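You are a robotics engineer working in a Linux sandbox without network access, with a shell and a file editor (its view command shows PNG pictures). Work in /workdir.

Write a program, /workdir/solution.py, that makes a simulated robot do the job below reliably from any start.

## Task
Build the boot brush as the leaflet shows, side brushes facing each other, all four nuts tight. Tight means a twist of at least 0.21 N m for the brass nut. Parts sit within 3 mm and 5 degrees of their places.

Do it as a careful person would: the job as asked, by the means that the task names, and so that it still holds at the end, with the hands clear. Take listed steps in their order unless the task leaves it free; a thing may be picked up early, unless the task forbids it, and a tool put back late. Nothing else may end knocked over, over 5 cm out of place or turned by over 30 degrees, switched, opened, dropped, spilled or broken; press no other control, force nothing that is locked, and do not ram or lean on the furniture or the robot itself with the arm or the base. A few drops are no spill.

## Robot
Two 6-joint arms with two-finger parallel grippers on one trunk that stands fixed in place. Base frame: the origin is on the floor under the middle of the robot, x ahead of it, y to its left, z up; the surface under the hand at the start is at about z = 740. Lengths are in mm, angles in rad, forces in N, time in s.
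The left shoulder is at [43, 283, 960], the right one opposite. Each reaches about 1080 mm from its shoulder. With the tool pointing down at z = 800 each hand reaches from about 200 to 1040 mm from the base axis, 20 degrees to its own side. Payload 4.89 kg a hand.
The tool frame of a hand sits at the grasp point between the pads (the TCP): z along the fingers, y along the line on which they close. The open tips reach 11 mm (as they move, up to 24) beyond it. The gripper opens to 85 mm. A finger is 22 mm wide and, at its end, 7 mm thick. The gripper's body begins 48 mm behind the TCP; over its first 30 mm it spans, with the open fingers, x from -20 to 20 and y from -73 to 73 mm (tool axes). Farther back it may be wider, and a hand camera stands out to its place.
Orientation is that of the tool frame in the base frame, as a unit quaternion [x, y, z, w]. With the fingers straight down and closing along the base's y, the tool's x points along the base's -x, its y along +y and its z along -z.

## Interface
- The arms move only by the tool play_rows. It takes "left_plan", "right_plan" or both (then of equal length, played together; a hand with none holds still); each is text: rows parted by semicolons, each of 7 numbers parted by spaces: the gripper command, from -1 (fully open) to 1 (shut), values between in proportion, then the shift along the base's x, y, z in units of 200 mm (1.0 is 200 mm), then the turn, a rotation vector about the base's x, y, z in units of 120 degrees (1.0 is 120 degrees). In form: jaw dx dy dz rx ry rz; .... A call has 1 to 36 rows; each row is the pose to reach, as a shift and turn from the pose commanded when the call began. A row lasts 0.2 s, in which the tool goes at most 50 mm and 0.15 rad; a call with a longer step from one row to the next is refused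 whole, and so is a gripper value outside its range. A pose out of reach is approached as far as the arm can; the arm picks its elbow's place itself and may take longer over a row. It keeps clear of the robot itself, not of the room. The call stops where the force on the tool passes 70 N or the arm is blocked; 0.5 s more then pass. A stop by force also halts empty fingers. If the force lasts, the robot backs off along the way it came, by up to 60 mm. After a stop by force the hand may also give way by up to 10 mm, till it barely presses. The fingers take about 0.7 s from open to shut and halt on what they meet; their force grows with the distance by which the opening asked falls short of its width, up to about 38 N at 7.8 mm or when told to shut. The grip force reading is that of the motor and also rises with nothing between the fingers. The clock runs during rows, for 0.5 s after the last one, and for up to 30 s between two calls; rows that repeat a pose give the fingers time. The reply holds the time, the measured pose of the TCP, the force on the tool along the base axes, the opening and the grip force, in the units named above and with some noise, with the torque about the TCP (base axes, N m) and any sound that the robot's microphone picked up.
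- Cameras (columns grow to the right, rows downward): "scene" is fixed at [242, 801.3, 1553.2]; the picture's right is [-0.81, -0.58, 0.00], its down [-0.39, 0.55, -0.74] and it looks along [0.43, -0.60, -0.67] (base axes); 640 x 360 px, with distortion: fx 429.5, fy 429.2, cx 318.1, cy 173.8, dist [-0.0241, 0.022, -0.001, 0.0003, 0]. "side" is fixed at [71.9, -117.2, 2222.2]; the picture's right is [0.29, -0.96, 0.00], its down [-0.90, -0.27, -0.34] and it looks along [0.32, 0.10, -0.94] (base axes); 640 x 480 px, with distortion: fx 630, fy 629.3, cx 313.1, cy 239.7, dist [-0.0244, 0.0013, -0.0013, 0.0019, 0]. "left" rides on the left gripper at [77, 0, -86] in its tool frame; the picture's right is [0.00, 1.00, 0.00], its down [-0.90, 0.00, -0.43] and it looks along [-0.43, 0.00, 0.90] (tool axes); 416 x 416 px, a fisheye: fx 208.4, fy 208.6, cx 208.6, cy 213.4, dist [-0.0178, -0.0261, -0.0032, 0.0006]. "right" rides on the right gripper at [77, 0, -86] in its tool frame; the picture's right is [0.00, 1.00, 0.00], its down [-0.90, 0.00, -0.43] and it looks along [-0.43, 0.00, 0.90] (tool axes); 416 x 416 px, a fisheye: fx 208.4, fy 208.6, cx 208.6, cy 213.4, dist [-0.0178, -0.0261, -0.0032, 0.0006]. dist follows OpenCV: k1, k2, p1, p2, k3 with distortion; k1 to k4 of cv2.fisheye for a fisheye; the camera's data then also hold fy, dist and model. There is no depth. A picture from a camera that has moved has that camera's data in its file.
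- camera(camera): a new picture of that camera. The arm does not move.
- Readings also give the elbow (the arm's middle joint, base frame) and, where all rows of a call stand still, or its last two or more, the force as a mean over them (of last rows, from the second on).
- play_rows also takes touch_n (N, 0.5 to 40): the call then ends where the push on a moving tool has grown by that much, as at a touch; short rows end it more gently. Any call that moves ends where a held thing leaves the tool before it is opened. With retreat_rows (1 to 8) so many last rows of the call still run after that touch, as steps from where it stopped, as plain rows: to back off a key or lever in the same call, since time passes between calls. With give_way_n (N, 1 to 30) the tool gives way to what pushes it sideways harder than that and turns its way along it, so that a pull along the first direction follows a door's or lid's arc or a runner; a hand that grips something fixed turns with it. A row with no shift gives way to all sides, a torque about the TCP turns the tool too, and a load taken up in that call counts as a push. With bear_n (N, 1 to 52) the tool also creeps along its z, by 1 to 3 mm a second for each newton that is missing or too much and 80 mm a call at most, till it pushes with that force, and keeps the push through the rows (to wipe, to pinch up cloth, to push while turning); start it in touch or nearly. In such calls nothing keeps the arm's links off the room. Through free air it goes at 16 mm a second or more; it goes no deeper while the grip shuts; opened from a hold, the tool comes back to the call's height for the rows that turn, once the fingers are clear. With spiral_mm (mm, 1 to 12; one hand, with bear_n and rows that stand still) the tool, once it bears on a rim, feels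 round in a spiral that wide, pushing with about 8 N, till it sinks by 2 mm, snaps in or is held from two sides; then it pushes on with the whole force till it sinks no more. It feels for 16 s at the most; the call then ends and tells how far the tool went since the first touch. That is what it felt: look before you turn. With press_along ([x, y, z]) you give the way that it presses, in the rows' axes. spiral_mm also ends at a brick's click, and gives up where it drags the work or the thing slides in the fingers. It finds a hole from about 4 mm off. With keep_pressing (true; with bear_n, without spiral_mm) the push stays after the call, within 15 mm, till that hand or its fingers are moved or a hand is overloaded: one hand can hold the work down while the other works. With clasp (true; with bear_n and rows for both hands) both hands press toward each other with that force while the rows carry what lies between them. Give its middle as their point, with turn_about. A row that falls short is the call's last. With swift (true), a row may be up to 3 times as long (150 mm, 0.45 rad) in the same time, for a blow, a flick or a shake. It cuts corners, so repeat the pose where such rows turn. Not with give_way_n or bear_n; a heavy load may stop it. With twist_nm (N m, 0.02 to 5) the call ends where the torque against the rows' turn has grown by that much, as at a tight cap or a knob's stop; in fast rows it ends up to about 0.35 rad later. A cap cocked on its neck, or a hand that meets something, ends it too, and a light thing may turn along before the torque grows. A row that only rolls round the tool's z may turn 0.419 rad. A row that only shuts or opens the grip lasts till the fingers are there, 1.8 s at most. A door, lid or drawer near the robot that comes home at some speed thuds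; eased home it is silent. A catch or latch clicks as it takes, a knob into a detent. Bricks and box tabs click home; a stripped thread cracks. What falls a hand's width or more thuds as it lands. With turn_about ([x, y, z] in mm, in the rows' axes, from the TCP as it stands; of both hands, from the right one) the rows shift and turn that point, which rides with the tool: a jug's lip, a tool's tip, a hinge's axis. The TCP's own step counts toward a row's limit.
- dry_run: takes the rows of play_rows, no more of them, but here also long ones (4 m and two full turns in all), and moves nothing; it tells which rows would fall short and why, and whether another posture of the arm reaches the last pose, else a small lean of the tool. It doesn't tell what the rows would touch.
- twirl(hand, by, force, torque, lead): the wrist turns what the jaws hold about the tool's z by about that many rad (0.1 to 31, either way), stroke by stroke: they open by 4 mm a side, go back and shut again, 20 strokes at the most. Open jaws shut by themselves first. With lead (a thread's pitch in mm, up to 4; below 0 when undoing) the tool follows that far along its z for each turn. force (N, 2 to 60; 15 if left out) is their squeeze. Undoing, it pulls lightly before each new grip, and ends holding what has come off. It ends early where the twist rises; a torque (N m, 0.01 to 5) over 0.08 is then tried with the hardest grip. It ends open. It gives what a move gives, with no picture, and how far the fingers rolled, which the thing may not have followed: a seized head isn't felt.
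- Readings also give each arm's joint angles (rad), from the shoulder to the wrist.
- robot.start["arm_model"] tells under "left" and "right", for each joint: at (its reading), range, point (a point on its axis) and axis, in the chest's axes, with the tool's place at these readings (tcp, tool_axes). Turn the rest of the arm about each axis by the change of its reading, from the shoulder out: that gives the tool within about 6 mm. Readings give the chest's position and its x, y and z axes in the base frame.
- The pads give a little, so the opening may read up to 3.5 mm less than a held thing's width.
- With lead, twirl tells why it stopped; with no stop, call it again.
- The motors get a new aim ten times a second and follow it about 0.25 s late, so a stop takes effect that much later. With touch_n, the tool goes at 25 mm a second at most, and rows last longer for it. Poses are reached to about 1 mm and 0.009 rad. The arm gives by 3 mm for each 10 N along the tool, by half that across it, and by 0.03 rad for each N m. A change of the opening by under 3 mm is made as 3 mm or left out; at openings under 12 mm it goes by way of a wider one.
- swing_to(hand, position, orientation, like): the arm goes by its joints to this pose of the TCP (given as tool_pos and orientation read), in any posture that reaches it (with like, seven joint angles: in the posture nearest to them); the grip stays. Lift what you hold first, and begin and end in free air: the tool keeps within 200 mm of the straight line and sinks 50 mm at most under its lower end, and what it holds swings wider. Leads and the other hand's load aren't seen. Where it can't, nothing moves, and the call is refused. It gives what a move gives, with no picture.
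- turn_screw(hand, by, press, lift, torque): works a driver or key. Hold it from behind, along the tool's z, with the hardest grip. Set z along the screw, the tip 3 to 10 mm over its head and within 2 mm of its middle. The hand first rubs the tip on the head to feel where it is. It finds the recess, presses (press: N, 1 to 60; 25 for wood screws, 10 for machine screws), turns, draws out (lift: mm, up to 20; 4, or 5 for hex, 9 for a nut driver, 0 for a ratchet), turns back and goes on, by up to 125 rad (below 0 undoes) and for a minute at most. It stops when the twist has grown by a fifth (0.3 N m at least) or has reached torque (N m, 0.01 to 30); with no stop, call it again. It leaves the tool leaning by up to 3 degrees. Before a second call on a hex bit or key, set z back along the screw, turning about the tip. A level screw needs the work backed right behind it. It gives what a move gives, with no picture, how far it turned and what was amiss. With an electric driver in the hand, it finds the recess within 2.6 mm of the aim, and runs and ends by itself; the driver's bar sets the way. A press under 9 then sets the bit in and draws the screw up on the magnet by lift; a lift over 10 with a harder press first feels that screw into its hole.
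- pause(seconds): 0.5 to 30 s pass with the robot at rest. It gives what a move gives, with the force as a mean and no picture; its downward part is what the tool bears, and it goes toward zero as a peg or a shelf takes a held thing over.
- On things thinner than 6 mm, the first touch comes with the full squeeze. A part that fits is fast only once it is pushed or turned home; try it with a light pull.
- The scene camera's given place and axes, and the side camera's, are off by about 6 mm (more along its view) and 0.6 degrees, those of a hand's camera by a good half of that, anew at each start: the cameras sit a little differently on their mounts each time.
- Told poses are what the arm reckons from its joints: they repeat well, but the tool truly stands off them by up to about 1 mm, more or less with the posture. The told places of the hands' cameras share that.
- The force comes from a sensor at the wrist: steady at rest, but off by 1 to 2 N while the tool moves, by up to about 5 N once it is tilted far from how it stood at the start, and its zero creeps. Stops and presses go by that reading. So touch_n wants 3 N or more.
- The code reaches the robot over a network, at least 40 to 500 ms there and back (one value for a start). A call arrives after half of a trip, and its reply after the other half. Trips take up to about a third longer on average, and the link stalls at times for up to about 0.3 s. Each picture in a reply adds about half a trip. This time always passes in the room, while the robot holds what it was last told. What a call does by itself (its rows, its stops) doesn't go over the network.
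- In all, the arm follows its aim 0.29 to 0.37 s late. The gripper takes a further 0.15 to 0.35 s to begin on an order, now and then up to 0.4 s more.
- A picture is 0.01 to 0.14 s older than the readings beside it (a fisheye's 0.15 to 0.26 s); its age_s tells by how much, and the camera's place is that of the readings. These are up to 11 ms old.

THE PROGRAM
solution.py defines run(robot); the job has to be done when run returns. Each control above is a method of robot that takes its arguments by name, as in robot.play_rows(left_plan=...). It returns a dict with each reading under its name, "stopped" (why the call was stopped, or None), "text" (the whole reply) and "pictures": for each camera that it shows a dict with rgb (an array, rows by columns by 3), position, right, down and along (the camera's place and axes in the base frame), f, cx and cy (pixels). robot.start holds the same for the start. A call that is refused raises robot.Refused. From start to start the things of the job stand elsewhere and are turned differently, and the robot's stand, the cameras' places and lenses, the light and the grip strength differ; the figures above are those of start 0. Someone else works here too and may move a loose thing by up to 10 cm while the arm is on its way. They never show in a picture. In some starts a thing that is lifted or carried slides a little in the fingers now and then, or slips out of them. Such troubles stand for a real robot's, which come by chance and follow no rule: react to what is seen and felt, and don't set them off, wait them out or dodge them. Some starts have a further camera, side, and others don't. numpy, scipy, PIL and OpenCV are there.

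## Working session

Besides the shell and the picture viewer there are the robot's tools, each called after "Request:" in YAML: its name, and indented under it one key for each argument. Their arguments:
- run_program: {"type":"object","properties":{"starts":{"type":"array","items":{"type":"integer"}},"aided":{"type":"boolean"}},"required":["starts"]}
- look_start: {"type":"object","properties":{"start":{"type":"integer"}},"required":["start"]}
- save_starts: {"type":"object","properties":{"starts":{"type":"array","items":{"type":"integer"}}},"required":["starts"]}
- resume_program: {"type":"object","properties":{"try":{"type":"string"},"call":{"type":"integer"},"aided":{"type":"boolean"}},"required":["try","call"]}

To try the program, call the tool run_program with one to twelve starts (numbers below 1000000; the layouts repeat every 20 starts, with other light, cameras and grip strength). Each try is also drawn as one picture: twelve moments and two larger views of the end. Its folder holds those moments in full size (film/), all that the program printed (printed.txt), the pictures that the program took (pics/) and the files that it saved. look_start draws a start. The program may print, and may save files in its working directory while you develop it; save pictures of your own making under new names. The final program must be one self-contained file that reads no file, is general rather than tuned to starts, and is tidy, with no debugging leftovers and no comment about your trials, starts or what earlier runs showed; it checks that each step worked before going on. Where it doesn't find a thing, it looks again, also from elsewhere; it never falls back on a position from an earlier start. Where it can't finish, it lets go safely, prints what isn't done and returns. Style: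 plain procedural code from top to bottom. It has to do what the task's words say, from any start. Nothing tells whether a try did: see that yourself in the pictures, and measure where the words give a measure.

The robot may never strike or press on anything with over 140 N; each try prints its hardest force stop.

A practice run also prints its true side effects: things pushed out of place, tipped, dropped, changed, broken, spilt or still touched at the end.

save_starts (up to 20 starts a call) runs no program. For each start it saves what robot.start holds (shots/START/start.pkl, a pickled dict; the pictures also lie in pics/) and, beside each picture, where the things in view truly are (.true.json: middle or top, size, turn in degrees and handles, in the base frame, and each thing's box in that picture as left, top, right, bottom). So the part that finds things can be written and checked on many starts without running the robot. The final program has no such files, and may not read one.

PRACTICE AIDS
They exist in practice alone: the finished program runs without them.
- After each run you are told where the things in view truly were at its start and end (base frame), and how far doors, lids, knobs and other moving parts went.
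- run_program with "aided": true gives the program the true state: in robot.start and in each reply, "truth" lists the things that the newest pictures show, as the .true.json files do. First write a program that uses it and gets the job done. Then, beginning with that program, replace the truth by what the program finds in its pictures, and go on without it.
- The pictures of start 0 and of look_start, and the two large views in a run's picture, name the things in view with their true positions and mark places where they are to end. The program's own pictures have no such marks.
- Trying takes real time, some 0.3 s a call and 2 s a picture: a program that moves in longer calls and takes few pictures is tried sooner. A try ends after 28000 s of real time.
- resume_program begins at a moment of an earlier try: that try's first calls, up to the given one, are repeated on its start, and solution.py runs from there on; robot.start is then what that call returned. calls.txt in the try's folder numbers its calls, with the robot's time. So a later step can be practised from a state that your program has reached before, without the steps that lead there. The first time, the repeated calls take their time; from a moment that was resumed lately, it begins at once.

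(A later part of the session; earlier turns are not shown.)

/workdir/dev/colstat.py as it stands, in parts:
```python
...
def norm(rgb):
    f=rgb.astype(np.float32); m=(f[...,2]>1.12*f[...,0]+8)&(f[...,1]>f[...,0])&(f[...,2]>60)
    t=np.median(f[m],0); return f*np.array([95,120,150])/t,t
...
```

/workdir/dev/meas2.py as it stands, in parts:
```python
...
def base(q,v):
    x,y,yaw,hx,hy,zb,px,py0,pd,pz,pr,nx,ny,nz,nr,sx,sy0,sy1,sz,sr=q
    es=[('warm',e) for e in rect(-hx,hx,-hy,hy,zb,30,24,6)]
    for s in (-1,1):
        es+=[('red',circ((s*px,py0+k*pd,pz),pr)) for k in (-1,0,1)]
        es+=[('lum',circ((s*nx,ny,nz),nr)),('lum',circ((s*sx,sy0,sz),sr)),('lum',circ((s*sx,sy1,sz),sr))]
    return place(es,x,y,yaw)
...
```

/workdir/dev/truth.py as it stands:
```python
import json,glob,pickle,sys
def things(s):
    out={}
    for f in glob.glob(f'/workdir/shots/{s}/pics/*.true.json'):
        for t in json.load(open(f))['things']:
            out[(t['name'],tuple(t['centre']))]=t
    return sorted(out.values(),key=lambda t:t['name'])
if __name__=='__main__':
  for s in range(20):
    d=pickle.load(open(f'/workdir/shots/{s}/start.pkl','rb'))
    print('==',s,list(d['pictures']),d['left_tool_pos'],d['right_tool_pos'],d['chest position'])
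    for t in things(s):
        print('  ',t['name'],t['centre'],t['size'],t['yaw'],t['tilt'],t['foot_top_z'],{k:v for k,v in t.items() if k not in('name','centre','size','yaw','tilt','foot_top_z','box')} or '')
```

```bash
cd /workdir/src; cat > 10_shapes.py <<'E'
"""Build the boot brush: sole brushes, heel bar, cheeks, side brushes, top rails, nuts.

Poses are 4 x 4 matrices in mm. A part's frame sits under its middle, x along its
length and z up. A hand's frame sits at the TCP, z up the wrist, y along the closing
line and x away from the camera, so that a hand pointing down has only a heading.
"""
from types import SimpleNamespace

import cv2
import numpy as np
from numpy.linalg import inv, norm
from scipy.ndimage import gaussian_filter1d
from scipy.spatial.transform import Rotation

ARMS = {"left": 1, "right": -1}
TABLE_COLOUR = np.array([95.0, 120.0, 150.0])
RED = (1.0, 0.0, 0.0)
WARM = (1.0, 0.0, -0.633)


# ---------------------------------------------------------------- geometry

def frame(x=0.0, y=0.0, z=0.0, yaw=0.0, pitch=0.0, roll=0.0):
    pose = np.eye(4)
    pose[:3, :3] = Rotation.from_euler("ZYX", [yaw, pitch, roll]).as_matrix()
    pose[:3, 3] = x, y, z
    return pose


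def coords(pose):
    """The arguments of frame() that give this pose."""
    return np.r_[pose[:3, 3], Rotation.from_matrix(pose[:3, :3]).as_euler("ZYX")]


def moved(pose, points):
    return np.asarray(points, float) @ pose[:3, :3].T + pose[:3, 3]


def raised(pose, height):
    return frame(z=height) @ pose


def wrap(angle):
    return (angle + np.pi) % (2 * np.pi) - np.pi


def unit(vectors):
    return vectors / (norm(vectors, axis=-1, keepdims=True) + 1e-12)


def box(x0, x1, y0, y1, z0, z1):
    """A box as the pose of its middle and its half sizes."""
    return (frame((x0 + x1) / 2, (y0 + y1) / 2, (z0 + z1) / 2),
            np.abs([x1 - x0, y1 - y0, z1 - z0]) / 2)


def boxes_at(pose, boxes):
    return [(pose @ middle, half) for middle, half in boxes]


def skin(boxes, spacing):
    """Points all over the surfaces of the boxes."""
    points = []
    for middle, half in boxes:
        axes = [np.linspace(-h, h, int(np.ceil(2 * h / spacing)) + 1) for h in half]
        grid = np.stack(np.meshgrid(*axes), -1).reshape(-1, 3)
        points.append(moved(middle, grid[(np.abs(grid) > half - 1e-6).any(1)]))
    return np.concatenate(points)


def distance(points, boxes):
    """The least distance from the points to the boxes, below zero inside them."""
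    least = np.inf
    for middle, half in boxes:
        out = np.abs((points - middle[:3, 3]) @ middle[:3, :3]) - half
        least = min(least, (norm(np.maximum(out, 0), axis=1) + np.minimum(out.max(1), 0)).min())
    return least


def hidden(points, boxes):
    """Which of the points one of the boxes hides from the origin."""
    blocked = np.zeros(len(points), bool)
    for middle, half in boxes:
        eye = -middle[:3, 3] @ middle[:3, :3]
        ray = points @ middle[:3, :3] + 1e-9
        a, b = (-half - eye) / ray, (half - eye) / ray
        enter, leave = np.minimum(a, b).max(1), np.maximum(a, b).min(1)
        blocked |= (enter < leave) & (enter < 1) & (leave > 0)
    return blocked


# ---------------------------------------------------------------- shapes
# An edge sample is a row: point, normal of its face, normal of the face round the
# corner, the colour mix that falls off outward, and 1 if it shows against that face too.

def line(start, end, face, side, colour, sharp=1, spacing=3.0, trim=2.0):
    start, end = np.array(start, float), np.array(end, float)
    length = norm(end - start)
    count = max(2, int(length / spacing))
    along = np.linspace(trim, length - trim, count)[:, None] / length
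    return np.c_[start + (end - start) * along, np.tile([*face, *side, *colour, sharp], (count, 1))]


def outline(corners, z, colour, **options):
    """The edge of a top face whose corners run counter-clockwise."""
    rows = []
    for a, b in zip(corners, corners[1:] + corners[:1]):
        side = unit(np.array([b[1] - a[1], a[0] - b[0], 0.0]))
        rows.append(line((*a, z), (*b, z), (0, 0, 1), side, colour, **options))
    return np.concatenate(rows)


def rectangle(x0, x1, y0, y1):
    return [(x0, y0), (x1, y0), (x1, y1), (x0, y1)]


def circle(x, y, z, radius, colour, count=12, outward=1, sharp=1):
    angle = np.arange(count) * 2 * np.pi / count
    out = np.c_[np.cos(angle), np.sin(angle), np.zeros(count)]
    return np.c_[(x, y, z) + radius * out, np.tile([0, 0, 1], (count, 1)), out * outward,
                 np.tile([*colour, sharp], (count, 1))]


def skirt(x, y, z, colour):
    """The lower and the upright edges of a box, which show where they bound its outline."""
    rows = []
    for s in (-1, 1):
        rows.append(line((-x, s * y, 0), (x, s * y, 0), (0, s, 0), (0, 0, -1), colour, 0))
        rows.append(line((s * x, -y, 0), (s * x, y, 0), (s, 0, 0), (0, 0, -1), colour, 0))
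        for t in (-1, 1):
            rows.append(line((s * x, t * y, 0), (s * x, t * y, z), (s, 0, 0), (0, t, 0), colour, 0))
    return np.concatenate(rows)


BOARD_TOP, STUD_TOP = 22.0, 154.0
STUDS = [(x, y) for x in (-100, 100) for y in (-55, 55)]
PEGS = [(x, y) for x in (-35, 35) for y in (-52, 0, 52)]
PINS = [(x, -97) for x in (-45, 45)]
CHEEK_TOP = [(-70, -16), (70, -16), (70, 16), (30, 16), (30, 12), (36.5, 12), (36.5, -1),
             (-36.5, -1), (-36.5, 12), (-30, 12), (-30, 16), (-70, 16)]

# boxes: the solid shape. edges: what is matched in pictures. faces: what shows from
# above, as a material, a rectangle and a height. count: how many the kit holds.
SHAPES = {
    "base": SimpleNamespace(
        count=1,
        boxes=[box(-125, 125, -113.5, 86.5, 0, BOARD_TOP)]
        + [box(x - 4, x + 4, y - 4, y + 4, BOARD_TOP, STUD_TOP) for x, y in STUDS],
        edges=np.concatenate(
            [outline(rectangle(-124.2, 124.2, -112.7, 85.7), 21.6, WARM, spacing=6, trim=6)]
            + [circle(x, y, 34, 3.6, RED, 8) for x, y in PEGS]
            + [circle(x, y, 38, 2.4, RED, 8) for x, y in PINS]
            + [circle(x, y, STUD_TOP, 3.5, RED, 12, sharp=0) for x, y in STUDS]),
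        faces=[("board", (-125, 125, -113.5, 86.5), BOARD_TOP)]),
    "sole brush": SimpleNamespace(
        count=3,
        boxes=[box(-55, 55, -18, 18, 0, 14), box(-53, 53, -16, 16, 14, 40)],
        edges=np.concatenate([outline(rectangle(-55, 55, -18, 18), 14, WARM, sharp=0),
                              outline(rectangle(-53, 53, -16, 16), 40, WARM, sharp=0, spacing=6),
                              skirt(55, 18, 14, WARM)]),
        faces=[("bristle", (-53, 53, -16, 16), 39)]),
    "heel bar": SimpleNamespace(
        count=1,
        boxes=[box(-60, 60, -8, 8, 0, 33)],
        edges=outline(rectangle(-59.3, 59.3, -7.4, 7.4), 33, RED),
        faces=[("steel", (-60, 60, -8, 8), 33)]),
    "cheek": SimpleNamespace(
        count=2,
        boxes=[box(-70, 70, -16, -1, 0, 105), box(-70, 70, -16, 16, 0, 45),
               box(-70, -36.5, -16, 16, 0, 105), box(36.5, 70, -16, 16, 0, 105),
               box(-70, -30, 12, 16, 0, 105), box(30, 70, 12, 16, 0, 105)],
        edges=np.concatenate([outline(CHEEK_TOP, 105, RED, trim=1.5), skirt(70, 16, 105, WARM)]
                             + [circle(x, 0, 105, 4.7, RED, outward=-1) for x in (-55, 55)]),
        faces=[("beech", (-70, 70, -16, -1), 105), ("beech", (-70, -34, -1, 16), 105),
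               ("beech", (34, 70, -1, 16), 105)]),
    "side brush": SimpleNamespace(
        count=2,
        boxes=[box(-36, 36, -6, 6, 0, 59), box(-25, 25, 6, 38, 4, 55)],
        edges=np.concatenate([outline(rectangle(-35.7, 35.7, -5.7, 5.7), 58.7, WARM),
                              skirt(35.7, 5.7, 59, WARM)]),
        faces=[("board", (-36, 36, -6, 6), 59), ("black", (-25, 25, 6, 38), 55)]),
    "top rail": SimpleNamespace(
        count=2,
        boxes=[box(-70, 70, -16, 16, 0, 8)],
        edges=np.concatenate([outline(rectangle(-70, 70, -16, 16), 8, RED)]
                             + [circle(x, 0, 8, 4.8, RED, outward=-1) for x in (-55, 55)]),
        faces=[("steel", (-70, 70, -16, 16), 8)]),
    "nut": SimpleNamespace(
        count=4,
        boxes=[box(-14, 14, -5, 5, 0, 14), box(-5, 5, -14, 14, 0, 14), box(-10, 10, -10, 10, 0, 14)],
        edges=np.concatenate([circle(0, 0, 14, 14.2, WARM, 32), circle(0, 0, 14, 4.5, WARM, outward=-1)]),
        faces=[("brass", (-13, 13, -13, 13), 14)]),
    "leaflet": SimpleNamespace(
        count=1,
        boxes=[(frame(96.5, 0, 132.5, pitch=-0.9413) @ frame(z=-20), np.array([166.0, 212.0, 21.0])),
               box(100, 195, -212, 212, 0, 130)],
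        edges=np.concatenate(
            [line((0, -210, 1), (0, 210, 1), (-0.808, 0, 0.588), (-0.588, 0, -0.808), RED, spacing=10)]
            + [line((0, s * 210, 1), (120, s * 210, 166), (-0.808, 0, 0.588), (0, s, 0), RED, spacing=10)
               for s in (-1, 1)]),
        faces=[("paper", (0, 24, -210, 210), 10)]),
}


def tip_reach(gap):
    """How far the finger tips reach beyond the TCP at this opening."""
    return np.sqrt(57.5 ** 2 - (gap / 2 - 5.7) ** 2) - 33.0


def hand_boxes(gap):
    """The fingers, their links and the gripper's body, in the hand's frame."""
    tip, y = -tip_reach(gap), gap / 2
    boxes = [box(-22, 22, -45, 45, 46, 110)]
    for s in (-1, 1):
        boxes += [box(-11, 11, s * y, s * (y + 7.5), tip, tip + 38),
                  box(-8, 8, s * y, s * (y + 14), tip + 8, tip + 38),
                  box(-20, 20, s * (y + 1), s * (y + 32), tip + 35, tip + 60),
                  box(-20, 20, s * min(y + 1, 14), s * max(y + 32, 66), tip + 52, 85)]
    return boxes


WRIST_BOXES = [box(-95, -40, -18, 18, 72, 125), box(-45, 45, -45, 45, 100, 280)]
E
cat > 20_vision.py <<'E'


# ---------------------------------------------------------------- pictures

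def nominal_mount():
    """The hand camera's axes (right, down, along) and place in the hand's frame."""
    mount = frame(-77, 0, 86)
    mount[:3, :3] = [[0, 0.90316, 0.4293], [1, 0, 0], [0, 0.4293, -0.90316]]
    return mount


def make_view(arm, picture, hand, gap):
    """A hand camera's picture, its colours scaled so that the table looks alike in all."""
    rgb = picture["rgb"].astype(np.float32)
    red, green, blue = np.moveaxis(rgb, -1, 0)
    table = (blue > 1.12 * red + 6) & (green > red) & (blue > 50)
    if table.sum() > 500:
        rgb *= (TABLE_COLOUR / np.median(rgb[table], 0)).astype(np.float32)
    hand = hand.copy()
    axes = np.c_[picture["right"], picture["down"], picture["along"]]
    hand[:3, :3] = Rotation.from_matrix(axes @ nominal_mount()[:3, :3].T).as_matrix()
    return SimpleNamespace(
        arm=arm, rgb=rgb, hand=hand, gap=gap, held=[], dist=np.array(picture["dist"]),
        focal=np.array([picture["f"], picture["fy"]]), middle=np.array([picture["cx"], picture["cy"]]))


def project(view, points):
    """Pixels of points that are given in the camera's frame."""
    across = norm(points[..., :2], axis=-1) + 1e-9
    angle = np.arctan2(across, points[..., 2])
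    bend = np.polyval([*view.dist[::-1], 1], np.minimum(angle, 1.3) ** 2)
    return points[..., :2] * (angle * bend / across)[..., None] * view.focal + view.middle


def sample(image, pixels, mode=cv2.INTER_LINEAR):
    pixels = pixels.astype(np.float32)
    return cv2.remap(image, pixels[..., 0], pixels[..., 1], mode)


def in_picture(view, pixels):
    size = np.array(view.rgb.shape[1::-1])
    return norm(pixels - size / 2, axis=-1) < 0.47 * size.min()


def grown(boxes, by):
    return [(middle, half + by) for middle, half in boxes]


def own_boxes(job, view):
    """What the hand itself puts in the way of its camera, in the camera's frame."""
    return boxes_at(inv(job.mount[view.arm]), grown(hand_boxes(view.gap), 1.5) + grown(view.held, 2))


def camera_pose(job, view):
    return view.hand @ job.mount[view.arm]


def materials(rgb):
    """For each material, how much each pixel looks like it, from 0 to 1."""
    red, green, blue = np.moveaxis(rgb, -1, 0)
    total = red + green + blue + 6
    warm, yellow, light = (red - blue) / total, (green - (red + blue) / 2) / total, total / 3

    def over(value, low, high):
        return np.clip((value - low) / (high - low), 0, 1)

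    wood = over(warm, 0.0, 0.08) * over(yellow, 0.04, 0.02)
    grey = over(warm, -0.11, -0.075) * over(warm, 0.09, 0.04)
    return {
        "table": over(warm, -0.06, -0.11) * over(light, 30, 50),
        "steel": grey * over(light, 100, 140),
        "paper": over(warm, -0.08, -0.04) * over(warm, 0.14, 0.09) * over(light, 90, 125),
        "brass": over(warm, 0.03, 0.12) * over(yellow, 0.015, 0.04),
        "beech": wood * over(yellow, -0.03, -0.015) * over(light, 70, 100),
        "board": wood * over(yellow, -0.005, -0.02) * over(light, 40, 58),
        "bristle": wood * over(warm, 0.1, 0.17) * over(light, 85, 62),
        "black": over(warm, -0.1, -0.05) * over(warm, 0.2, 0.13) * over(light, 60, 42),
    }


# ---------------------------------------------------------------- fitting a shape to its edges

def find_edges(view, shape, pose, blockers, reach):
    """Seek the shape's edges within reach pixels of where its pose in the camera puts them."""
    edges, turn = shape.edges, pose[:3, :3].T
    points, face, side = moved(pose, edges[:, :3]), edges[:, 3:6] @ turn, edges[:, 6:9] @ turn
    sight = unit(points)
    facing, siding = -(face * sight).sum(1), -(side * sight).sum(1)
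    shows = (((facing > 0.1) & ((siding < 0) | (edges[:, 12] > 0)))
             | ((siding > 0.1) & (facing < 0) & (edges[:, 12] == 0)))
    pixels = project(view, points)
    blockers = blockers + grown(boxes_at(pose, shape.boxes), -0.2)
    shows &= in_picture(view, pixels) & ~hidden(points + 1.2 * (face + side), blockers)
    index = np.flatnonzero(shows)
    if not len(index):
        return edges[:0, :3], np.zeros((0, 2)), np.zeros((0, 2)), 0
    points, pixels = points[index], pixels[index]
    tangent = unit(project(view, points + 0.1 * np.cross(face, side)[index]) - pixels)
    outward = np.where(facing[:, None] > 0, side, face)[index]
    normal = tangent[:, ::-1] * [1, -1]
    normal *= np.sign(((project(view, points + 0.1 * outward) - pixels) * normal).sum(1))[:, None]
    steps = np.arange(-reach - 2, reach + 2.01, 0.25)
    grid = pixels[:, None] + normal[:, None] * steps[:, None]
    colours = sum(sample(view.rgb, grid + s * tangent[:, None], cv2.INTER_CUBIC) for s in (-0.7, 0.7)) / 2
    profile = (colours * edges[index, None, 9:12]).sum(-1)
    fall = -4 * gaussian_filter1d(profile, 2.5, axis=1, order=1)[:, 7:-7]
    steps = steps[7:-7]
    best = np.clip((fall / (1 + 0.7 * (steps / reach) ** 2)).argmax(1), 1, len(steps) - 2)
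    row = np.arange(len(best))
    for _ in range(2):
        best = np.clip(best + np.sign(fall[row, best + 1] - fall[row, best - 1]).astype(int)
                       * (np.maximum(fall[row, best + 1], fall[row, best - 1]) > fall[row, best]),
                       1, len(steps) - 2)
    a, b, c = fall[row, best - 1], fall[row, best], fall[row, best + 1]
    offset = steps[best] + 0.25 * np.clip((a - c) / (2 * (a - 2 * b + c) - 1e-9), -1, 1)
    good = (b >= a) & (b >= c) & (b > 3.5)
    return edges[index[good], :3], (pixels + normal * offset[:, None])[good], normal[good], len(index)


def fit_edges(views, shape, placing, blockers, spread, reaches):
    """Fit the parameters of placing(x, view), the shape's pose in that view's camera.

    spread is how far each parameter is expected to be from zero. Returns the
    parameters and the share of the edges in view that were met within a pixel.
    """
    spread = np.array(spread, float)
    x = np.zeros(len(spread))
    for reach in reaches:
        found = [find_edges(view, shape, placing(x, view), blocks, reach)
                 for view, blocks in zip(views, blockers)]

        def misses(at):
            return np.concatenate([((project(view, moved(placing(at, view), points)) - pixels) * normal).sum(1)
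                                   for view, (points, pixels, normal, _) in zip(views, found)])

        miss = misses(x)
        slope = np.stack([(misses(x + d) - miss) / 1e-3 for d in np.diag(spread) * 1e-3], 1)
        step = np.zeros(len(x))
        for _ in range(6):
            weight = 1 / (1 + ((miss + slope @ step) / (0.25 * reach)) ** 2)
            step = -np.linalg.solve(slope.T @ (slope * weight[:, None]) + np.eye(len(x)),
                                    slope.T @ (miss * weight) + x / spread)
        x = x + step * spread
    return x, (np.abs(misses(x)) < 1).sum() / max(20, sum(f[3] for f in found))


def scene_boxes(job, without=()):
    return [b for thing in job.things if not any(thing is t for t in without) and thing.holder is None
            for b in boxes_at(thing.pose, SHAPES[thing.kind].boxes)]


def blockers_of(job, view, thing):
    others = grown(scene_boxes(job, [thing]), 1)
    return own_boxes(job, view) + boxes_at(inv(camera_pose(job, view)), others)


def fit_standing(job, views, thing, reaches=(7, 4, 2.5, 1.5, 1.5), spread=(10, 10, 0.05, 0.15)):
    """Refine the place and heading of a thing that stands level. Returns its pose and the match."""
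    def placing(x, view):
        return inv(camera_pose(job, view)) @ frame(*x[:3]) @ thing.pose @ frame(yaw=x[3])

    x, match = fit_edges(views, SHAPES[thing.kind], placing,
                         [blockers_of(job, view, thing) for view in views], spread, reaches)
    return frame(*x[:3]) @ thing.pose @ frame(yaw=x[3]), match


def fit_mount(job, views, base):
    """Fit the base's pose together with the true seat of the camera that took the views."""
    arm = views[0].arm

    def placing(x, view):
        return inv(camera_pose(job, view) @ frame(*x[4:])) @ frame(*x[:3]) @ base.pose @ frame(yaw=x[3])

    x, match = fit_edges(views, SHAPES["base"], placing, [blockers_of(job, view, base) for view in views],
                         [10, 10, 5, 0.1, 3, 3, 3, 0.007, 0.007, 0.007], (9, 6, 4, 2.5, 1.5, 1.5))
    return frame(*x[:3]) @ base.pose @ frame(yaw=x[3]), job.mount[arm] @ frame(*x[4:]), match


# ---------------------------------------------------------------- finding things

CELL = 2.5
AREA = (180.0, 1100.0, -780.0, 820.0)


def plan_maps(job, views, height):
    """Maps of each material at this height over the table, and of where the air is free."""
    xs, ys = np.arange(*AREA[:2], CELL), np.arange(*AREA[2:], CELL)
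    grid = np.stack([*np.meshgrid(xs, ys), np.full((len(ys), len(xs)), job.table + height)], -1)
    sums, weights = {}, np.full(grid.shape[:2], 1e-3, np.float32)
    free = np.zeros(grid.shape[:2], np.float32)
    for view in views:
        camera = camera_pose(job, view)
        near = np.s_[slice(*np.searchsorted(ys, camera[1, 3] + np.array([-420, 420]))),
                     slice(*np.searchsorted(xs, camera[0, 3] + np.array([-420, 420])))]
        points = moved(inv(camera), grid[near])
        pixels = project(view, points)
        steep = (camera[2, 3] - job.table - height) / norm(points, axis=-1)
        weight = sample(view.clear, pixels) * np.clip((steep - 0.66) / 0.34, 0, 1) ** 2
        for name, likeness in view.materials.items():
            seen = sample(likeness, pixels)
            sums.setdefault(name, np.zeros_like(free))[near] += weight * seen
            if name == "table":
                free[near] = np.maximum(free[near], seen * (weight > 0.02))
        weights[near] += weight
    return {name: total / weights for name, total in sums.items()}, free


def mark_materials(job, view):
    """Add to a view the materials that it shows and the pixels that the hand leaves clear."""
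    view.materials = materials(cv2.GaussianBlur(view.rgb, (0, 0), 0.7))
    rows, columns = np.indices(view.rgb.shape[:2])
    view.clear = in_picture(view, np.stack([columns, rows], -1)).astype(np.float32)
    for part in own_boxes(job, view):
        hull = cv2.convexHull(project(view, skin([part], 12)).round().astype(np.int32))
        cv2.fillConvexPoly(view.clear, hull, 0)


def stencil(rectangles, yaw, radius, margin=0.0):
    """The rectangles, grown by the margin and turned by yaw, as a picture of map cells."""
    x, y = np.meshgrid(*[np.arange(-radius, radius + 1) * CELL] * 2)
    along, across = x * np.cos(yaw) + y * np.sin(yaw), y * np.cos(yaw) - x * np.sin(yaw)
    inside = [np.minimum.reduce([along - x0, x1 - along, across - y0, y1 - across])
              for x0, x1, y0, y1 in rectangles]
    return np.clip((np.max(inside, 0) + margin) / CELL + 0.5, 0, 1).astype(np.float32)


def candidates(maps, faces, yaws, count):
    """The best places for faces of these materials with free air round them: score, x, y, yaw."""
    rectangles = [face[1] for face in faces]
    radius = int(max(np.hypot(max(-r[0], r[1]), max(-r[2], r[3])) for r in rectangles) / CELL) + 7
    free = maps[min(face[2] for face in faces)][1]
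    best, best_yaw = np.zeros_like(free), np.zeros_like(free)

    def mean_under(image, mask):
        return cv2.filter2D(image, -1, mask / mask.sum(), borderType=cv2.BORDER_CONSTANT)

    for yaw in yaws:
        ring = stencil(rectangles, yaw, radius, 10) - stencil(rectangles, yaw, radius, 2.5)
        score = mean_under(free, ring) ** 2
        for material, bounds, height in faces:
            share = mean_under(maps[height][0][material], stencil([bounds], yaw, radius, -1.5))
            score *= np.maximum(share, 0) ** (1 / len(faces))
        best_yaw[score > best] = yaw
        best = np.maximum(best, score)
    found = []
    for _ in range(count):
        row, column = np.unravel_index(best.argmax(), best.shape)
        found.append((best[row, column], AREA[0] + column * CELL, AREA[2] + row * CELL, best_yaw[row, column]))
        cv2.circle(best, (int(column), int(row)), 10, 0, -1)
    return found
E
cat > ../dev/t_det.py <<'E'
import sys,glob,pickle,time
exec(open('/workdir/src/10_shapes.py').read()); exec(open('/workdir/src/20_vision.py').read())
sys.path.insert(0,'/workdir/dev')
from truth import things
np.set_printoptions(suppress=True,precision=2,linewidth=200)
NM={'boot brush base':'base','wooden cheek':'cheek','brass nut':'nut','boot brush leaflet':'leaflet'}
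def true_pose(t):
    k=NM.get(t['name'],t['name']); T=frame(*t['centre'][:2],740,np.radians(t['yaw']))
    off={'base':frame(y=13.5),'cheek':frame(yaw=np.pi/2),'top rail':frame(yaw=np.pi/2),'side brush':frame(16,yaw=np.pi/2),'leaflet':frame(y=-96.5,yaw=np.pi/2)}.get(k,np.eye(4))
    return k,T@off
def load(f):
    L=pickle.load(open(f,'rb')); job=SimpleNamespace(table=740.,mount={a:nominal_mount() for a in ARMS},things=[])
    V=[make_view(l['arm'],l['pic'],l['hand'],l['gap']) for l in L]
    for v,l in zip(V,L): v.tag=l['tag']
    return job,V,L
if __name__=='__main__':
  for f in sorted(glob.glob('/workdir/runs/008_*/log.pkl')):
    job,V,L=load(f); s=f.split('start')[1].split('/')[0]; T=[true_pose(t) for t in things(s)]
    t0=time.time(); sv=[v for v in V if v.tag=='survey']
    for v in sv: mark_materials(job,v)
    maps={h:plan_maps(job,sv,h) for h in {fc[2] for sh in SHAPES.values() for fc in sh.faces}}
    print('==',s,round(time.time()-t0,1))
    for k,sh in SHAPES.items():
        yaws={'nut':[0],'leaflet':np.radians(np.arange(-30,31,2))}.get(k,np.radians(np.arange(0,360 if k in('cheek','side brush') else 180,5)))
        c=candidates(maps,sh.faces,yaws,sh.count+1)
        out=[]
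        for sc,x,y,yaw in c:
            e=[(np.hypot(P[0,3]-x,P[1,3]-y),np.degrees(wrap(coords(P)[3]-yaw))) for kk,P in T if kk==k] or [(0,0)]
            out.append('%.2f d%.0f a%.0f'%(sc,*min(e)))
        print('  ',k,' | '.join(out))
    print(round(time.time()-t0,1))
E
python3 ../dev/t_det.py
```

```text
== 0 1.5
   base 0.94 d27 a180 | 0.54 d36 a180
   sole brush 0.86 d5 a2 | 0.83 d3 a-178 | 0.83 d4 a0 | 0.57 d28 a177
   heel bar 0.97 d5 a-0 | 0.92 d881 a80
   cheek 0.69 d5 a0 | 0.67 d3 a-2 | 0.35 d26 a28
   side brush 0.84 d3 a-1 | 0.81 d2 a3 | 0.41 d25 a29
   top rail 0.96 d3 a0 | 0.86 d6 a-178 | 0.69 d27 a0
   nut 0.85 d5 a-80 | 0.84 d2 a-21 | 0.83 d4 a42 | 0.63 d2 a-101 | 0.07 d26 a-21
   leaflet 0.29 d415 a31 | 0.29 d489 a31
9.6
== 1 1.5
   base 0.84 d31 a-178 | 0.49 d43 a-178
   sole brush 0.88 d6 a-179 | 0.87 d6 a178 | 0.86 d7 a179 | 0.58 d25 a176
   heel bar 0.94 d5 a178 | 0.91 d910 a48
   cheek 0.84 d3 a1 | 0.41 d26 a31 | 0.34 d29 a-29
   side brush 0.90 d6 a1 | 0.89 d4 a2 | 0.40 d23 a-3
   top rail 0.94 d6 a-2 | 0.93 d5 a2 | 0.67 d21 a-2
   nut 0.84 d6 a137 | 0.83 d6 a3 | 0.82 d6 a-13 | 0.81 d6 a-63 | 0.06 d19 a3
   leaflet 0.24 d137 a0 | 0.24 d162 a0
9.5
== 15 1.3
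   base 0.85 d26 a178 | 0.50 d38 a178
   sole brush 0.88 d1 a2 | 0.87 d4 a0 | 0.87 d4 a-178 | 0.58 d22 a-178
   heel bar 0.96 d4 a1 | 0.93 d387 a-64
   cheek 0.68 d2 a-1 | 0.64 d2 a-2 | 0.32 d27 a-11
   side brush 0.90 d3 a-1 | 0.88 d2 a-0 | 0.41 d22 a-1
   top rail 0.96 d1 a-179 | 0.91 d3 a-2 | 0.69 d26 a-179
   nut 0.85 d1 a86 | 0.83 d4 a-19 | 0.83 d2 a89 | 0.83 d3 a89 | 0.06 d24 a89
   leaflet 0.25 d154 a-1 | 0.24 d179 a1
9.8
== 2 1.5
   base 0.94 d26 a180 | 0.49 d32 a-90
   sole brush 0.83 d11 a-180 | 0.82 d8 a1 | 0.78 d9 a-4 | 0.56 d16 a-180
   heel bar 0.97 d9 a-1 | 0.95 d374 a-81
   cheek 0.81 d8 a-0 | 0.61 d4 a-2 | 0.39 d28 a-180
   side brush 0.85 d4 a0 | 0.85 d5 a1 | 0.38 d29 a-15
   top rail 0.98 d6 a-179 | 0.96 d10 a2 | 0.71 d20 a-179
   nut 0.84 d3 a-95 | 0.83 d5 a-22 | 0.82 d4 a19 | 0.81 d4 a-22 | 0.08 d28 a-22
   leaflet 0.25 d151 a-1 | 0.24 d126 a1
10.0
== 3 1.4
   base 0.91 d4 a-2 | 0.52 d23 a-2
   sole brush 0.84 d7 a-3 | 0.82 d4 a-4 | 0.80 d7 a0 | 0.58 d19 a-3
   heel bar 0.93 d6 a3 | 0.92 d865 a-132
   cheek 0.60 d2 a3 | 0.40 d2 a2 | 0.38 d27 a153
   side brush 0.89 d1 a1 | 0.86 d2 a-0 | 0.39 d26 a-9
   top rail 0.96 d6 a-1 | 0.94 d1 a179 | 0.70 d21 a-1
   nut 0.83 d3 a-129 | 0.82 d3 a89 | 0.65 d2 a48 | 0.64 d3 a5 | 0.08 d23 a-129
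   leaflet 0.27 d144 a0 | 0.27 d169 a0
9.5
== 8 1.4
   base 0.92 d5 a1 | 0.51 d29 a1
   sole brush 0.85 d7 a179 | 0.84 d2 a-179 | 0.79 d7 a-178 | 0.59 d19 a179
   heel bar 0.93 d761 a-147 | 0.92 d7 a178
   cheek 0.50 d5 a2 | 0.43 d7 a2 | 0.27 d27 a12
   side brush 0.90 d2 a0 | 0.82 d4 a-3 | 0.41 d25 a5
   top rail 0.95 d4 a-179 | 0.87 d4 a2 | 0.69 d28 a-179
   nut 0.85 d4 a52 | 0.83 d5 a63 | 0.74 d3 a25 | 0.68 d6 a165 | 0.06 d22 a52
   leaflet 0.30 d0 a0 | 0.30 d0 a0
9.3
```

```bash
cd /workdir && ls -la . src dev runs && cat src/10_shapes.py
```

```text
.:
total 36
drwxr-xr-x  8 agent agent 4096 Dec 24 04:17 .
drwxr-xr-x 22 root  root  4096 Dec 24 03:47 ..
drwxr-xr-x  2 agent agent 4096 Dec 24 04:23 dev
drwxr-xr-x  2 agent agent 4096 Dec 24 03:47 pics
drwxr-xr-x 13 agent agent 4096 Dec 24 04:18 runs
drwxr-xr-x 42 agent agent 4096 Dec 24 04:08 shots
-rw-r--r--  1 agent agent 2280 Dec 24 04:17 solution.py
drwxr-xr-x  2 agent agent 4096 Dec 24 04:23 src
drwxr-xr-x  3 agent agent 4096 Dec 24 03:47 start0

dev:
total 4092
drwxr-xr-x 2 agent agent    4096 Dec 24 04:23 .
drwxr-xr-x 8 agent agent    4096 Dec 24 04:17 ..
-rw-r--r-- 1 agent agent    1787 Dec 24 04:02 ba1.py
-rw-r--r-- 1 agent agent    1636 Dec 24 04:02 cam.py
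-rw-r--r-- 1 agent agent    2280 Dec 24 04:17 collect.py
-rw-r--r-- 1 agent agent    1857 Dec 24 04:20 colstat.py
-rw-r--r-- 1 agent agent    1107 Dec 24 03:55 lib0.py
-rw-r--r-- 1 agent agent 2096279 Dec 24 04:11 m.png
-rw-r--r-- 1 agent agent 2014329 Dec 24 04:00 m2.png
-rw-r--r-- 1 agent agent    4284 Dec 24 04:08 meas.py
-rw-r--r-- 1 agent agent     870 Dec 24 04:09 meas2.py
-rw-r--r-- 1 agent agent    1967 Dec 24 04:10 meas3.py
-rw-r--r-- 1 agent agent     704 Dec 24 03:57 mont.py
-rw-r--r-- 1 agent agent    1828 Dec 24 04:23 t_det.py
-rw-r--r-- 1 agent agent     688 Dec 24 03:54 truth.py
-rw-r--r-- 1 agent agent     565 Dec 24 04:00 vl.py
-rw-r--r-- 1 agent agent     924 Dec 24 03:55 x1.py
-rw-r--r-- 1 agent agent    2120 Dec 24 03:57 x2.py
-rw-r--r-- 1 agent agent    1434 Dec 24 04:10 x3.py
-rw-r--r-- 1 agent agent    1120 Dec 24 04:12 x4.py

runs:
total 52
drwxr-xr-x 13 agent agent 4096 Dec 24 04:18 .
drwxr-xr-x  8 agent agent 4096 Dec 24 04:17 ..
drwxr-xr-x  3 agent agent 4096 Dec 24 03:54 002_start8
drwxr-xr-x  4 agent agent 4096 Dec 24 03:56 003_start17
drwxr-xr-x  4 agent agent 4096 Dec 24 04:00 004_start17
drwxr-xr-x  4 agent agent 4096 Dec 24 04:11 006_start17
drwxr-xr-x  4 agent agent 4096 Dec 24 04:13 007_start17
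drwxr-xr-x  4 agent agent 4096 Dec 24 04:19 008_start0
drwxr-xr-x  4 agent agent 4096 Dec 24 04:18 008_start1
drwxr-xr-x  4 agent agent 4096 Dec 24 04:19 008_start15
drwxr-xr-x  4 agent agent 4096 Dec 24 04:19 008_start2
drwxr-xr-x  4 agent agent 4096 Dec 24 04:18 008_start3
drwxr-xr-x  4 agent agent 4096 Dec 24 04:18 008_start8

src:
total 32
drwxr-xr-x 2 agent agent  4096 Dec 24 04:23 .
drwxr-xr-x 8 agent agent  4096 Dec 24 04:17 ..
-rw-r--r-- 1 agent agent  9459 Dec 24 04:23 10_shapes.py
-rw-r--r-- 1 agent agent 12070 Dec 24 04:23 20_vision.py
"""Build the boot brush: sole brushes, heel bar, cheeks, side brushes, top rails, nuts.

Poses are 4 x 4 matrices in mm. A part's frame sits under its middle, x along its
length and z up. A hand's frame sits at the TCP, z up the wrist, y along the closing
line and x away from the camera, so that a hand pointing down has only a heading.
"""
from types import SimpleNamespace

import cv2
import numpy as np
from numpy.linalg import inv, norm
from scipy.ndimage import gaussian_filter1d
from scipy.spatial.transform import Rotation

ARMS = {"left": 1, "right": -1}
TABLE_COLOUR = np.array([95.0, 120.0, 150.0])
RED = (1.0, 0.0, 0.0)
WARM = (1.0, 0.0, -0.633)


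# ---------------------------------------------------------------- geometry

def frame(x=0.0, y=0.0, z=0.0, yaw=0.0, pitch=0.0, roll=0.0):
    pose = np.eye(4)
    pose[:3, :3] = Rotation.from_euler("ZYX", [yaw, pitch, roll]).as_matrix()
    pose[:3, 3] = x, y, z
    return pose


def coords(pose):
    """The arguments of frame() that give this pose."""
    return np.r_[pose[:3, 3], Rotation.from_matrix(pose[:3, :3]).as_euler("ZYX")]


def moved(pose, points):
    return np.asarray(points, float) @ pose[:3, :3].T + pose[:3, 3]


def raised(pose, height):
    return frame(z=height) @ pose


def wrap(angle):
    return (angle + np.pi) % (2 * np.pi) - np.pi


def unit(vectors):
    return vectors / (norm(vectors, axis=-1, keepdims=True) + 1e-12)


def box(x0, x1, y0, y1, z0, z1):
    """A box as the pose of its middle and its half sizes."""
    return (frame((x0 + x1) / 2, (y0 + y1) / 2, (z0 + z1) / 2),
            np.abs([x1 - x0, y1 - y0, z1 - z0]) / 2)


def boxes_at(pose, boxes):
    return [(pose @ middle, half) for middle, half in boxes]


def skin(boxes, spacing):
    """Points all over the surfaces of the boxes."""
    points = []
    for middle, half in boxes:
        axes = [np.linspace(-h, h, int(np.ceil(2 * h / spacing)) + 1) for h in half]
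        grid = np.stack(np.meshgrid(*axes), -1).reshape(-1, 3)
        points.append(moved(middle, grid[(np.abs(grid) > half - 1e-6).any(1)]))
    return np.concatenate(points)


def distance(points, boxes):
    """The least distance from the points to the boxes, below zero inside them."""
    least = np.inf
    for middle, half in boxes:
        out = np.abs((points - middle[:3, 3]) @ middle[:3, :3]) - half
        least = min(least, (norm(np.maximum(out, 0), axis=1) + np.minimum(out.max(1), 0)).min())
    return least


def hidden(points, boxes):
    """Which of the points one of the boxes hides from the origin."""
    blocked = np.zeros(len(points), bool)
    for middle, half in boxes:
        eye = -middle[:3, 3] @ middle[:3, :3]
        ray = points @ middle[:3, :3] + 1e-9
        a, b = (-half - eye) / ray, (half - eye) / ray
        enter, leave = np.minimum(a, b).max(1), np.maximum(a, b).min(1)
        blocked |= (enter < leave) & (enter < 1) & (leave > 0)
    return blocked


# ---------------------------------------------------------------- shapes
# An edge sample is a row: point, normal of its face, normal of the face round the
# corner, the colour mix that falls off outward, and 1 if it shows against that face too.

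def line(start, end, face, side, colour, sharp=1, spacing=3.0, trim=2.0):
    start, end = np.array(start, float), np.array(end, float)
    length = norm(end - start)
    count = max(2, int(length / spacing))
    along = np.linspace(trim, length - trim, count)[:, None] / length
    return np.c_[start + (end - start) * along, np.tile([*face, *side, *colour, sharp], (count, 1))]


def outline(corners, z, colour, **options):
    """The edge of a top face whose corners run counter-clockwise."""
    rows = []
    for a, b in zip(corners, corners[1:] + corners[:1]):
        side = unit(np.array([b[1] - a[1], a[0] - b[0], 0.0]))
        rows.append(line((*a, z), (*b, z), (0, 0, 1), side, colour, **options))
    return np.concatenate(rows)


def rectangle(x0, x1, y0, y1):
    return [(x0, y0), (x1, y0), (x1, y1), (x0, y1)]


def circle(x, y, z, radius, colour, count=12, outward=1, sharp=1):
    angle = np.arange(count) * 2 * np.pi / count
    out = np.c_[np.cos(angle), np.sin(angle), np.zeros(count)]
    return np.c_[(x, y, z) + radius * out, np.tile([0, 0, 1], (count, 1)), out * outward,
                 np.tile([*colour, sharp], (count, 1))]


def skirt(x, y, z, colour):
    """The lower and the upright edges of a box, which show where they bound its outline."""
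    rows = []
    for s in (-1, 1):
        rows.append(line((-x, s * y, 0), (x, s * y, 0), (0, s, 0), (0, 0, -1), colour, 0))
        rows.append(line((s * x, -y, 0), (s * x, y, 0), (s, 0, 0), (0, 0, -1), colour, 0))
        for t in (-1, 1):
            rows.append(line((s * x, t * y, 0), (s * x, t * y, z), (s, 0, 0), (0, t, 0), colour, 0))
    return np.concatenate(rows)


BOARD_TOP, STUD_TOP = 22.0, 154.0
STUDS = [(x, y) for x in (-100, 100) for y in (-55, 55)]
PEGS = [(x, y) for x in (-35, 35) for y in (-52, 0, 52)]
PINS = [(x, -97) for x in (-45, 45)]
CHEEK_TOP = [(-70, -16), (70, -16), (70, 16), (30, 16), (30, 12), (36.5, 12), (36.5, -1),
             (-36.5, -1), (-36.5, 12), (-30, 12), (-30, 16), (-70, 16)]

# boxes: the solid shape. edges: what is matched in pictures. faces: what shows from
# above, as a material, a rectangle and a height. count: how many the kit holds.
SHAPES = {
    "base": SimpleNamespace(
        count=1,
        boxes=[box(-125, 125, -113.5, 86.5, 0, BOARD_TOP)]
        + [box(x - 4, x + 4, y - 4, y + 4, BOARD_TOP, STUD_TOP) for x, y in STUDS],
        edges=np.concatenate(
            [outline(rectangle(-124.2, 124.2, -112.7, 85.7), 21.6, WARM, spacing=6, trim=6)]
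            + [circle(x, y, 34, 3.6, RED, 8) for x, y in PEGS]
            + [circle(x, y, 38, 2.4, RED, 8) for x, y in PINS]
            + [circle(x, y, STUD_TOP, 3.5, RED, 12, sharp=0) for x, y in STUDS]),
        faces=[("board", (-125, 125, -113.5, 86.5), BOARD_TOP)]),
    "sole brush": SimpleNamespace(
        count=3,
        boxes=[box(-55, 55, -18, 18, 0, 14), box(-53, 53, -16, 16, 14, 40)],
        edges=np.concatenate([outline(rectangle(-55, 55, -18, 18), 14, WARM, sharp=0),
                              outline(rectangle(-53, 53, -16, 16), 40, WARM, sharp=0, spacing=6),
                              skirt(55, 18, 14, WARM)]),
        faces=[("bristle", (-53, 53, -16, 16), 39)]),
    "heel bar": SimpleNamespace(
        count=1,
        boxes=[box(-60, 60, -8, 8, 0, 33)],
        edges=outline(rectangle(-59.3, 59.3, -7.4, 7.4), 33, RED),
        faces=[("steel", (-60, 60, -8, 8), 33)]),
    "cheek": SimpleNamespace(
        count=2,
        boxes=[box(-70, 70, -16, -1, 0, 105), box(-70, 70, -16, 16, 0, 45),
               box(-70, -36.5, -16, 16, 0, 105), box(36.5, 70, -16, 16, 0, 105),
               box(-70, -30, 12, 16, 0, 105), box(30, 70, 12, 16, 0, 105)],
        edges=np.concatenate([outline(CHEEK_TOP, 105, RED, trim=1.5), skirt(70, 16, 105, WARM)]
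                             + [circle(x, 0, 105, 4.7, RED, outward=-1) for x in (-55, 55)]),
        faces=[("beech", (-70, 70, -16, -1), 105), ("beech", (-70, -34, -1, 16), 105),
               ("beech", (34, 70, -1, 16), 105)]),
    "side brush": SimpleNamespace(
        count=2,
        boxes=[box(-36, 36, -6, 6, 0, 59), box(-25, 25, 6, 38, 4, 55)],
        edges=np.concatenate([outline(rectangle(-35.7, 35.7, -5.7, 5.7), 58.7, WARM),
                              skirt(35.7, 5.7, 59, WARM)]),
        faces=[("board", (-36, 36, -6, 6), 59), ("black", (-25, 25, 6, 38), 55)]),
    "top rail": SimpleNamespace(
        count=2,
        boxes=[box(-70, 70, -16, 16, 0, 8)],
        edges=np.concatenate([outline(rectangle(-70, 70, -16, 16), 8, RED)]
                             + [circle(x, 0, 8, 4.8, RED, outward=-1) for x in (-55, 55)]),
        faces=[("steel", (-70, 70, -16, 16), 8)]),
    "nut": SimpleNamespace(
        count=4,
        boxes=[box(-14, 14, -5, 5, 0, 14), box(-5, 5, -14, 14, 0, 14), box(-10, 10, -10, 10, 0, 14)],
        edges=np.concatenate([circle(0, 0, 14, 14.2, WARM, 32), circle(0, 0, 14, 4.5, WARM, outward=-1)]),
        faces=[("brass", (-13, 13, -13, 13), 14)]),
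    "leaflet": SimpleNamespace(
        count=1,
        boxes=[(frame(96.5, 0, 132.5, pitch=-0.9413) @ frame(z=-20), np.array([166.0, 212.0, 21.0])),
               box(100, 195, -212, 212, 0, 130)],
        edges=np.concatenate(
            [line((0, -210, 1), (0, 210, 1), (-0.808, 0, 0.588), (-0.588, 0, -0.808), RED, spacing=10)]
            + [line((0, s * 210, 1), (120, s * 210, 166), (-0.808, 0, 0.588), (0, s, 0), RED, spacing=10)
               for s in (-1, 1)]),
        faces=[("paper", (0, 24, -210, 210), 10)]),
}


def tip_reach(gap):
    """How far the finger tips reach beyond the TCP at this opening."""
    return np.sqrt(57.5 ** 2 - (gap / 2 - 5.7) ** 2) - 33.0


def hand_boxes(gap):
    """The fingers, their links and the gripper's body, in the hand's frame."""
    tip, y = -tip_reach(gap), gap / 2
    boxes = [box(-22, 22, -45, 45, 46, 110)]
    for s in (-1, 1):
        boxes += [box(-11, 11, s * y, s * (y + 7.5), tip, tip + 38),
                  box(-8, 8, s * y, s * (y + 14), tip + 8, tip + 38),
                  box(-20, 20, s * (y + 1), s * (y + 32), tip + 35, tip + 60),
                  box(-20, 20, s * min(y + 1, 14), s * max(y + 32, 66), tip + 52, 85)]
    return boxes


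WRIST_BOXES = [box(-95, -40, -18, 18, 72, 125), box(-45, 45, -45, 45, 100, 280)]
```

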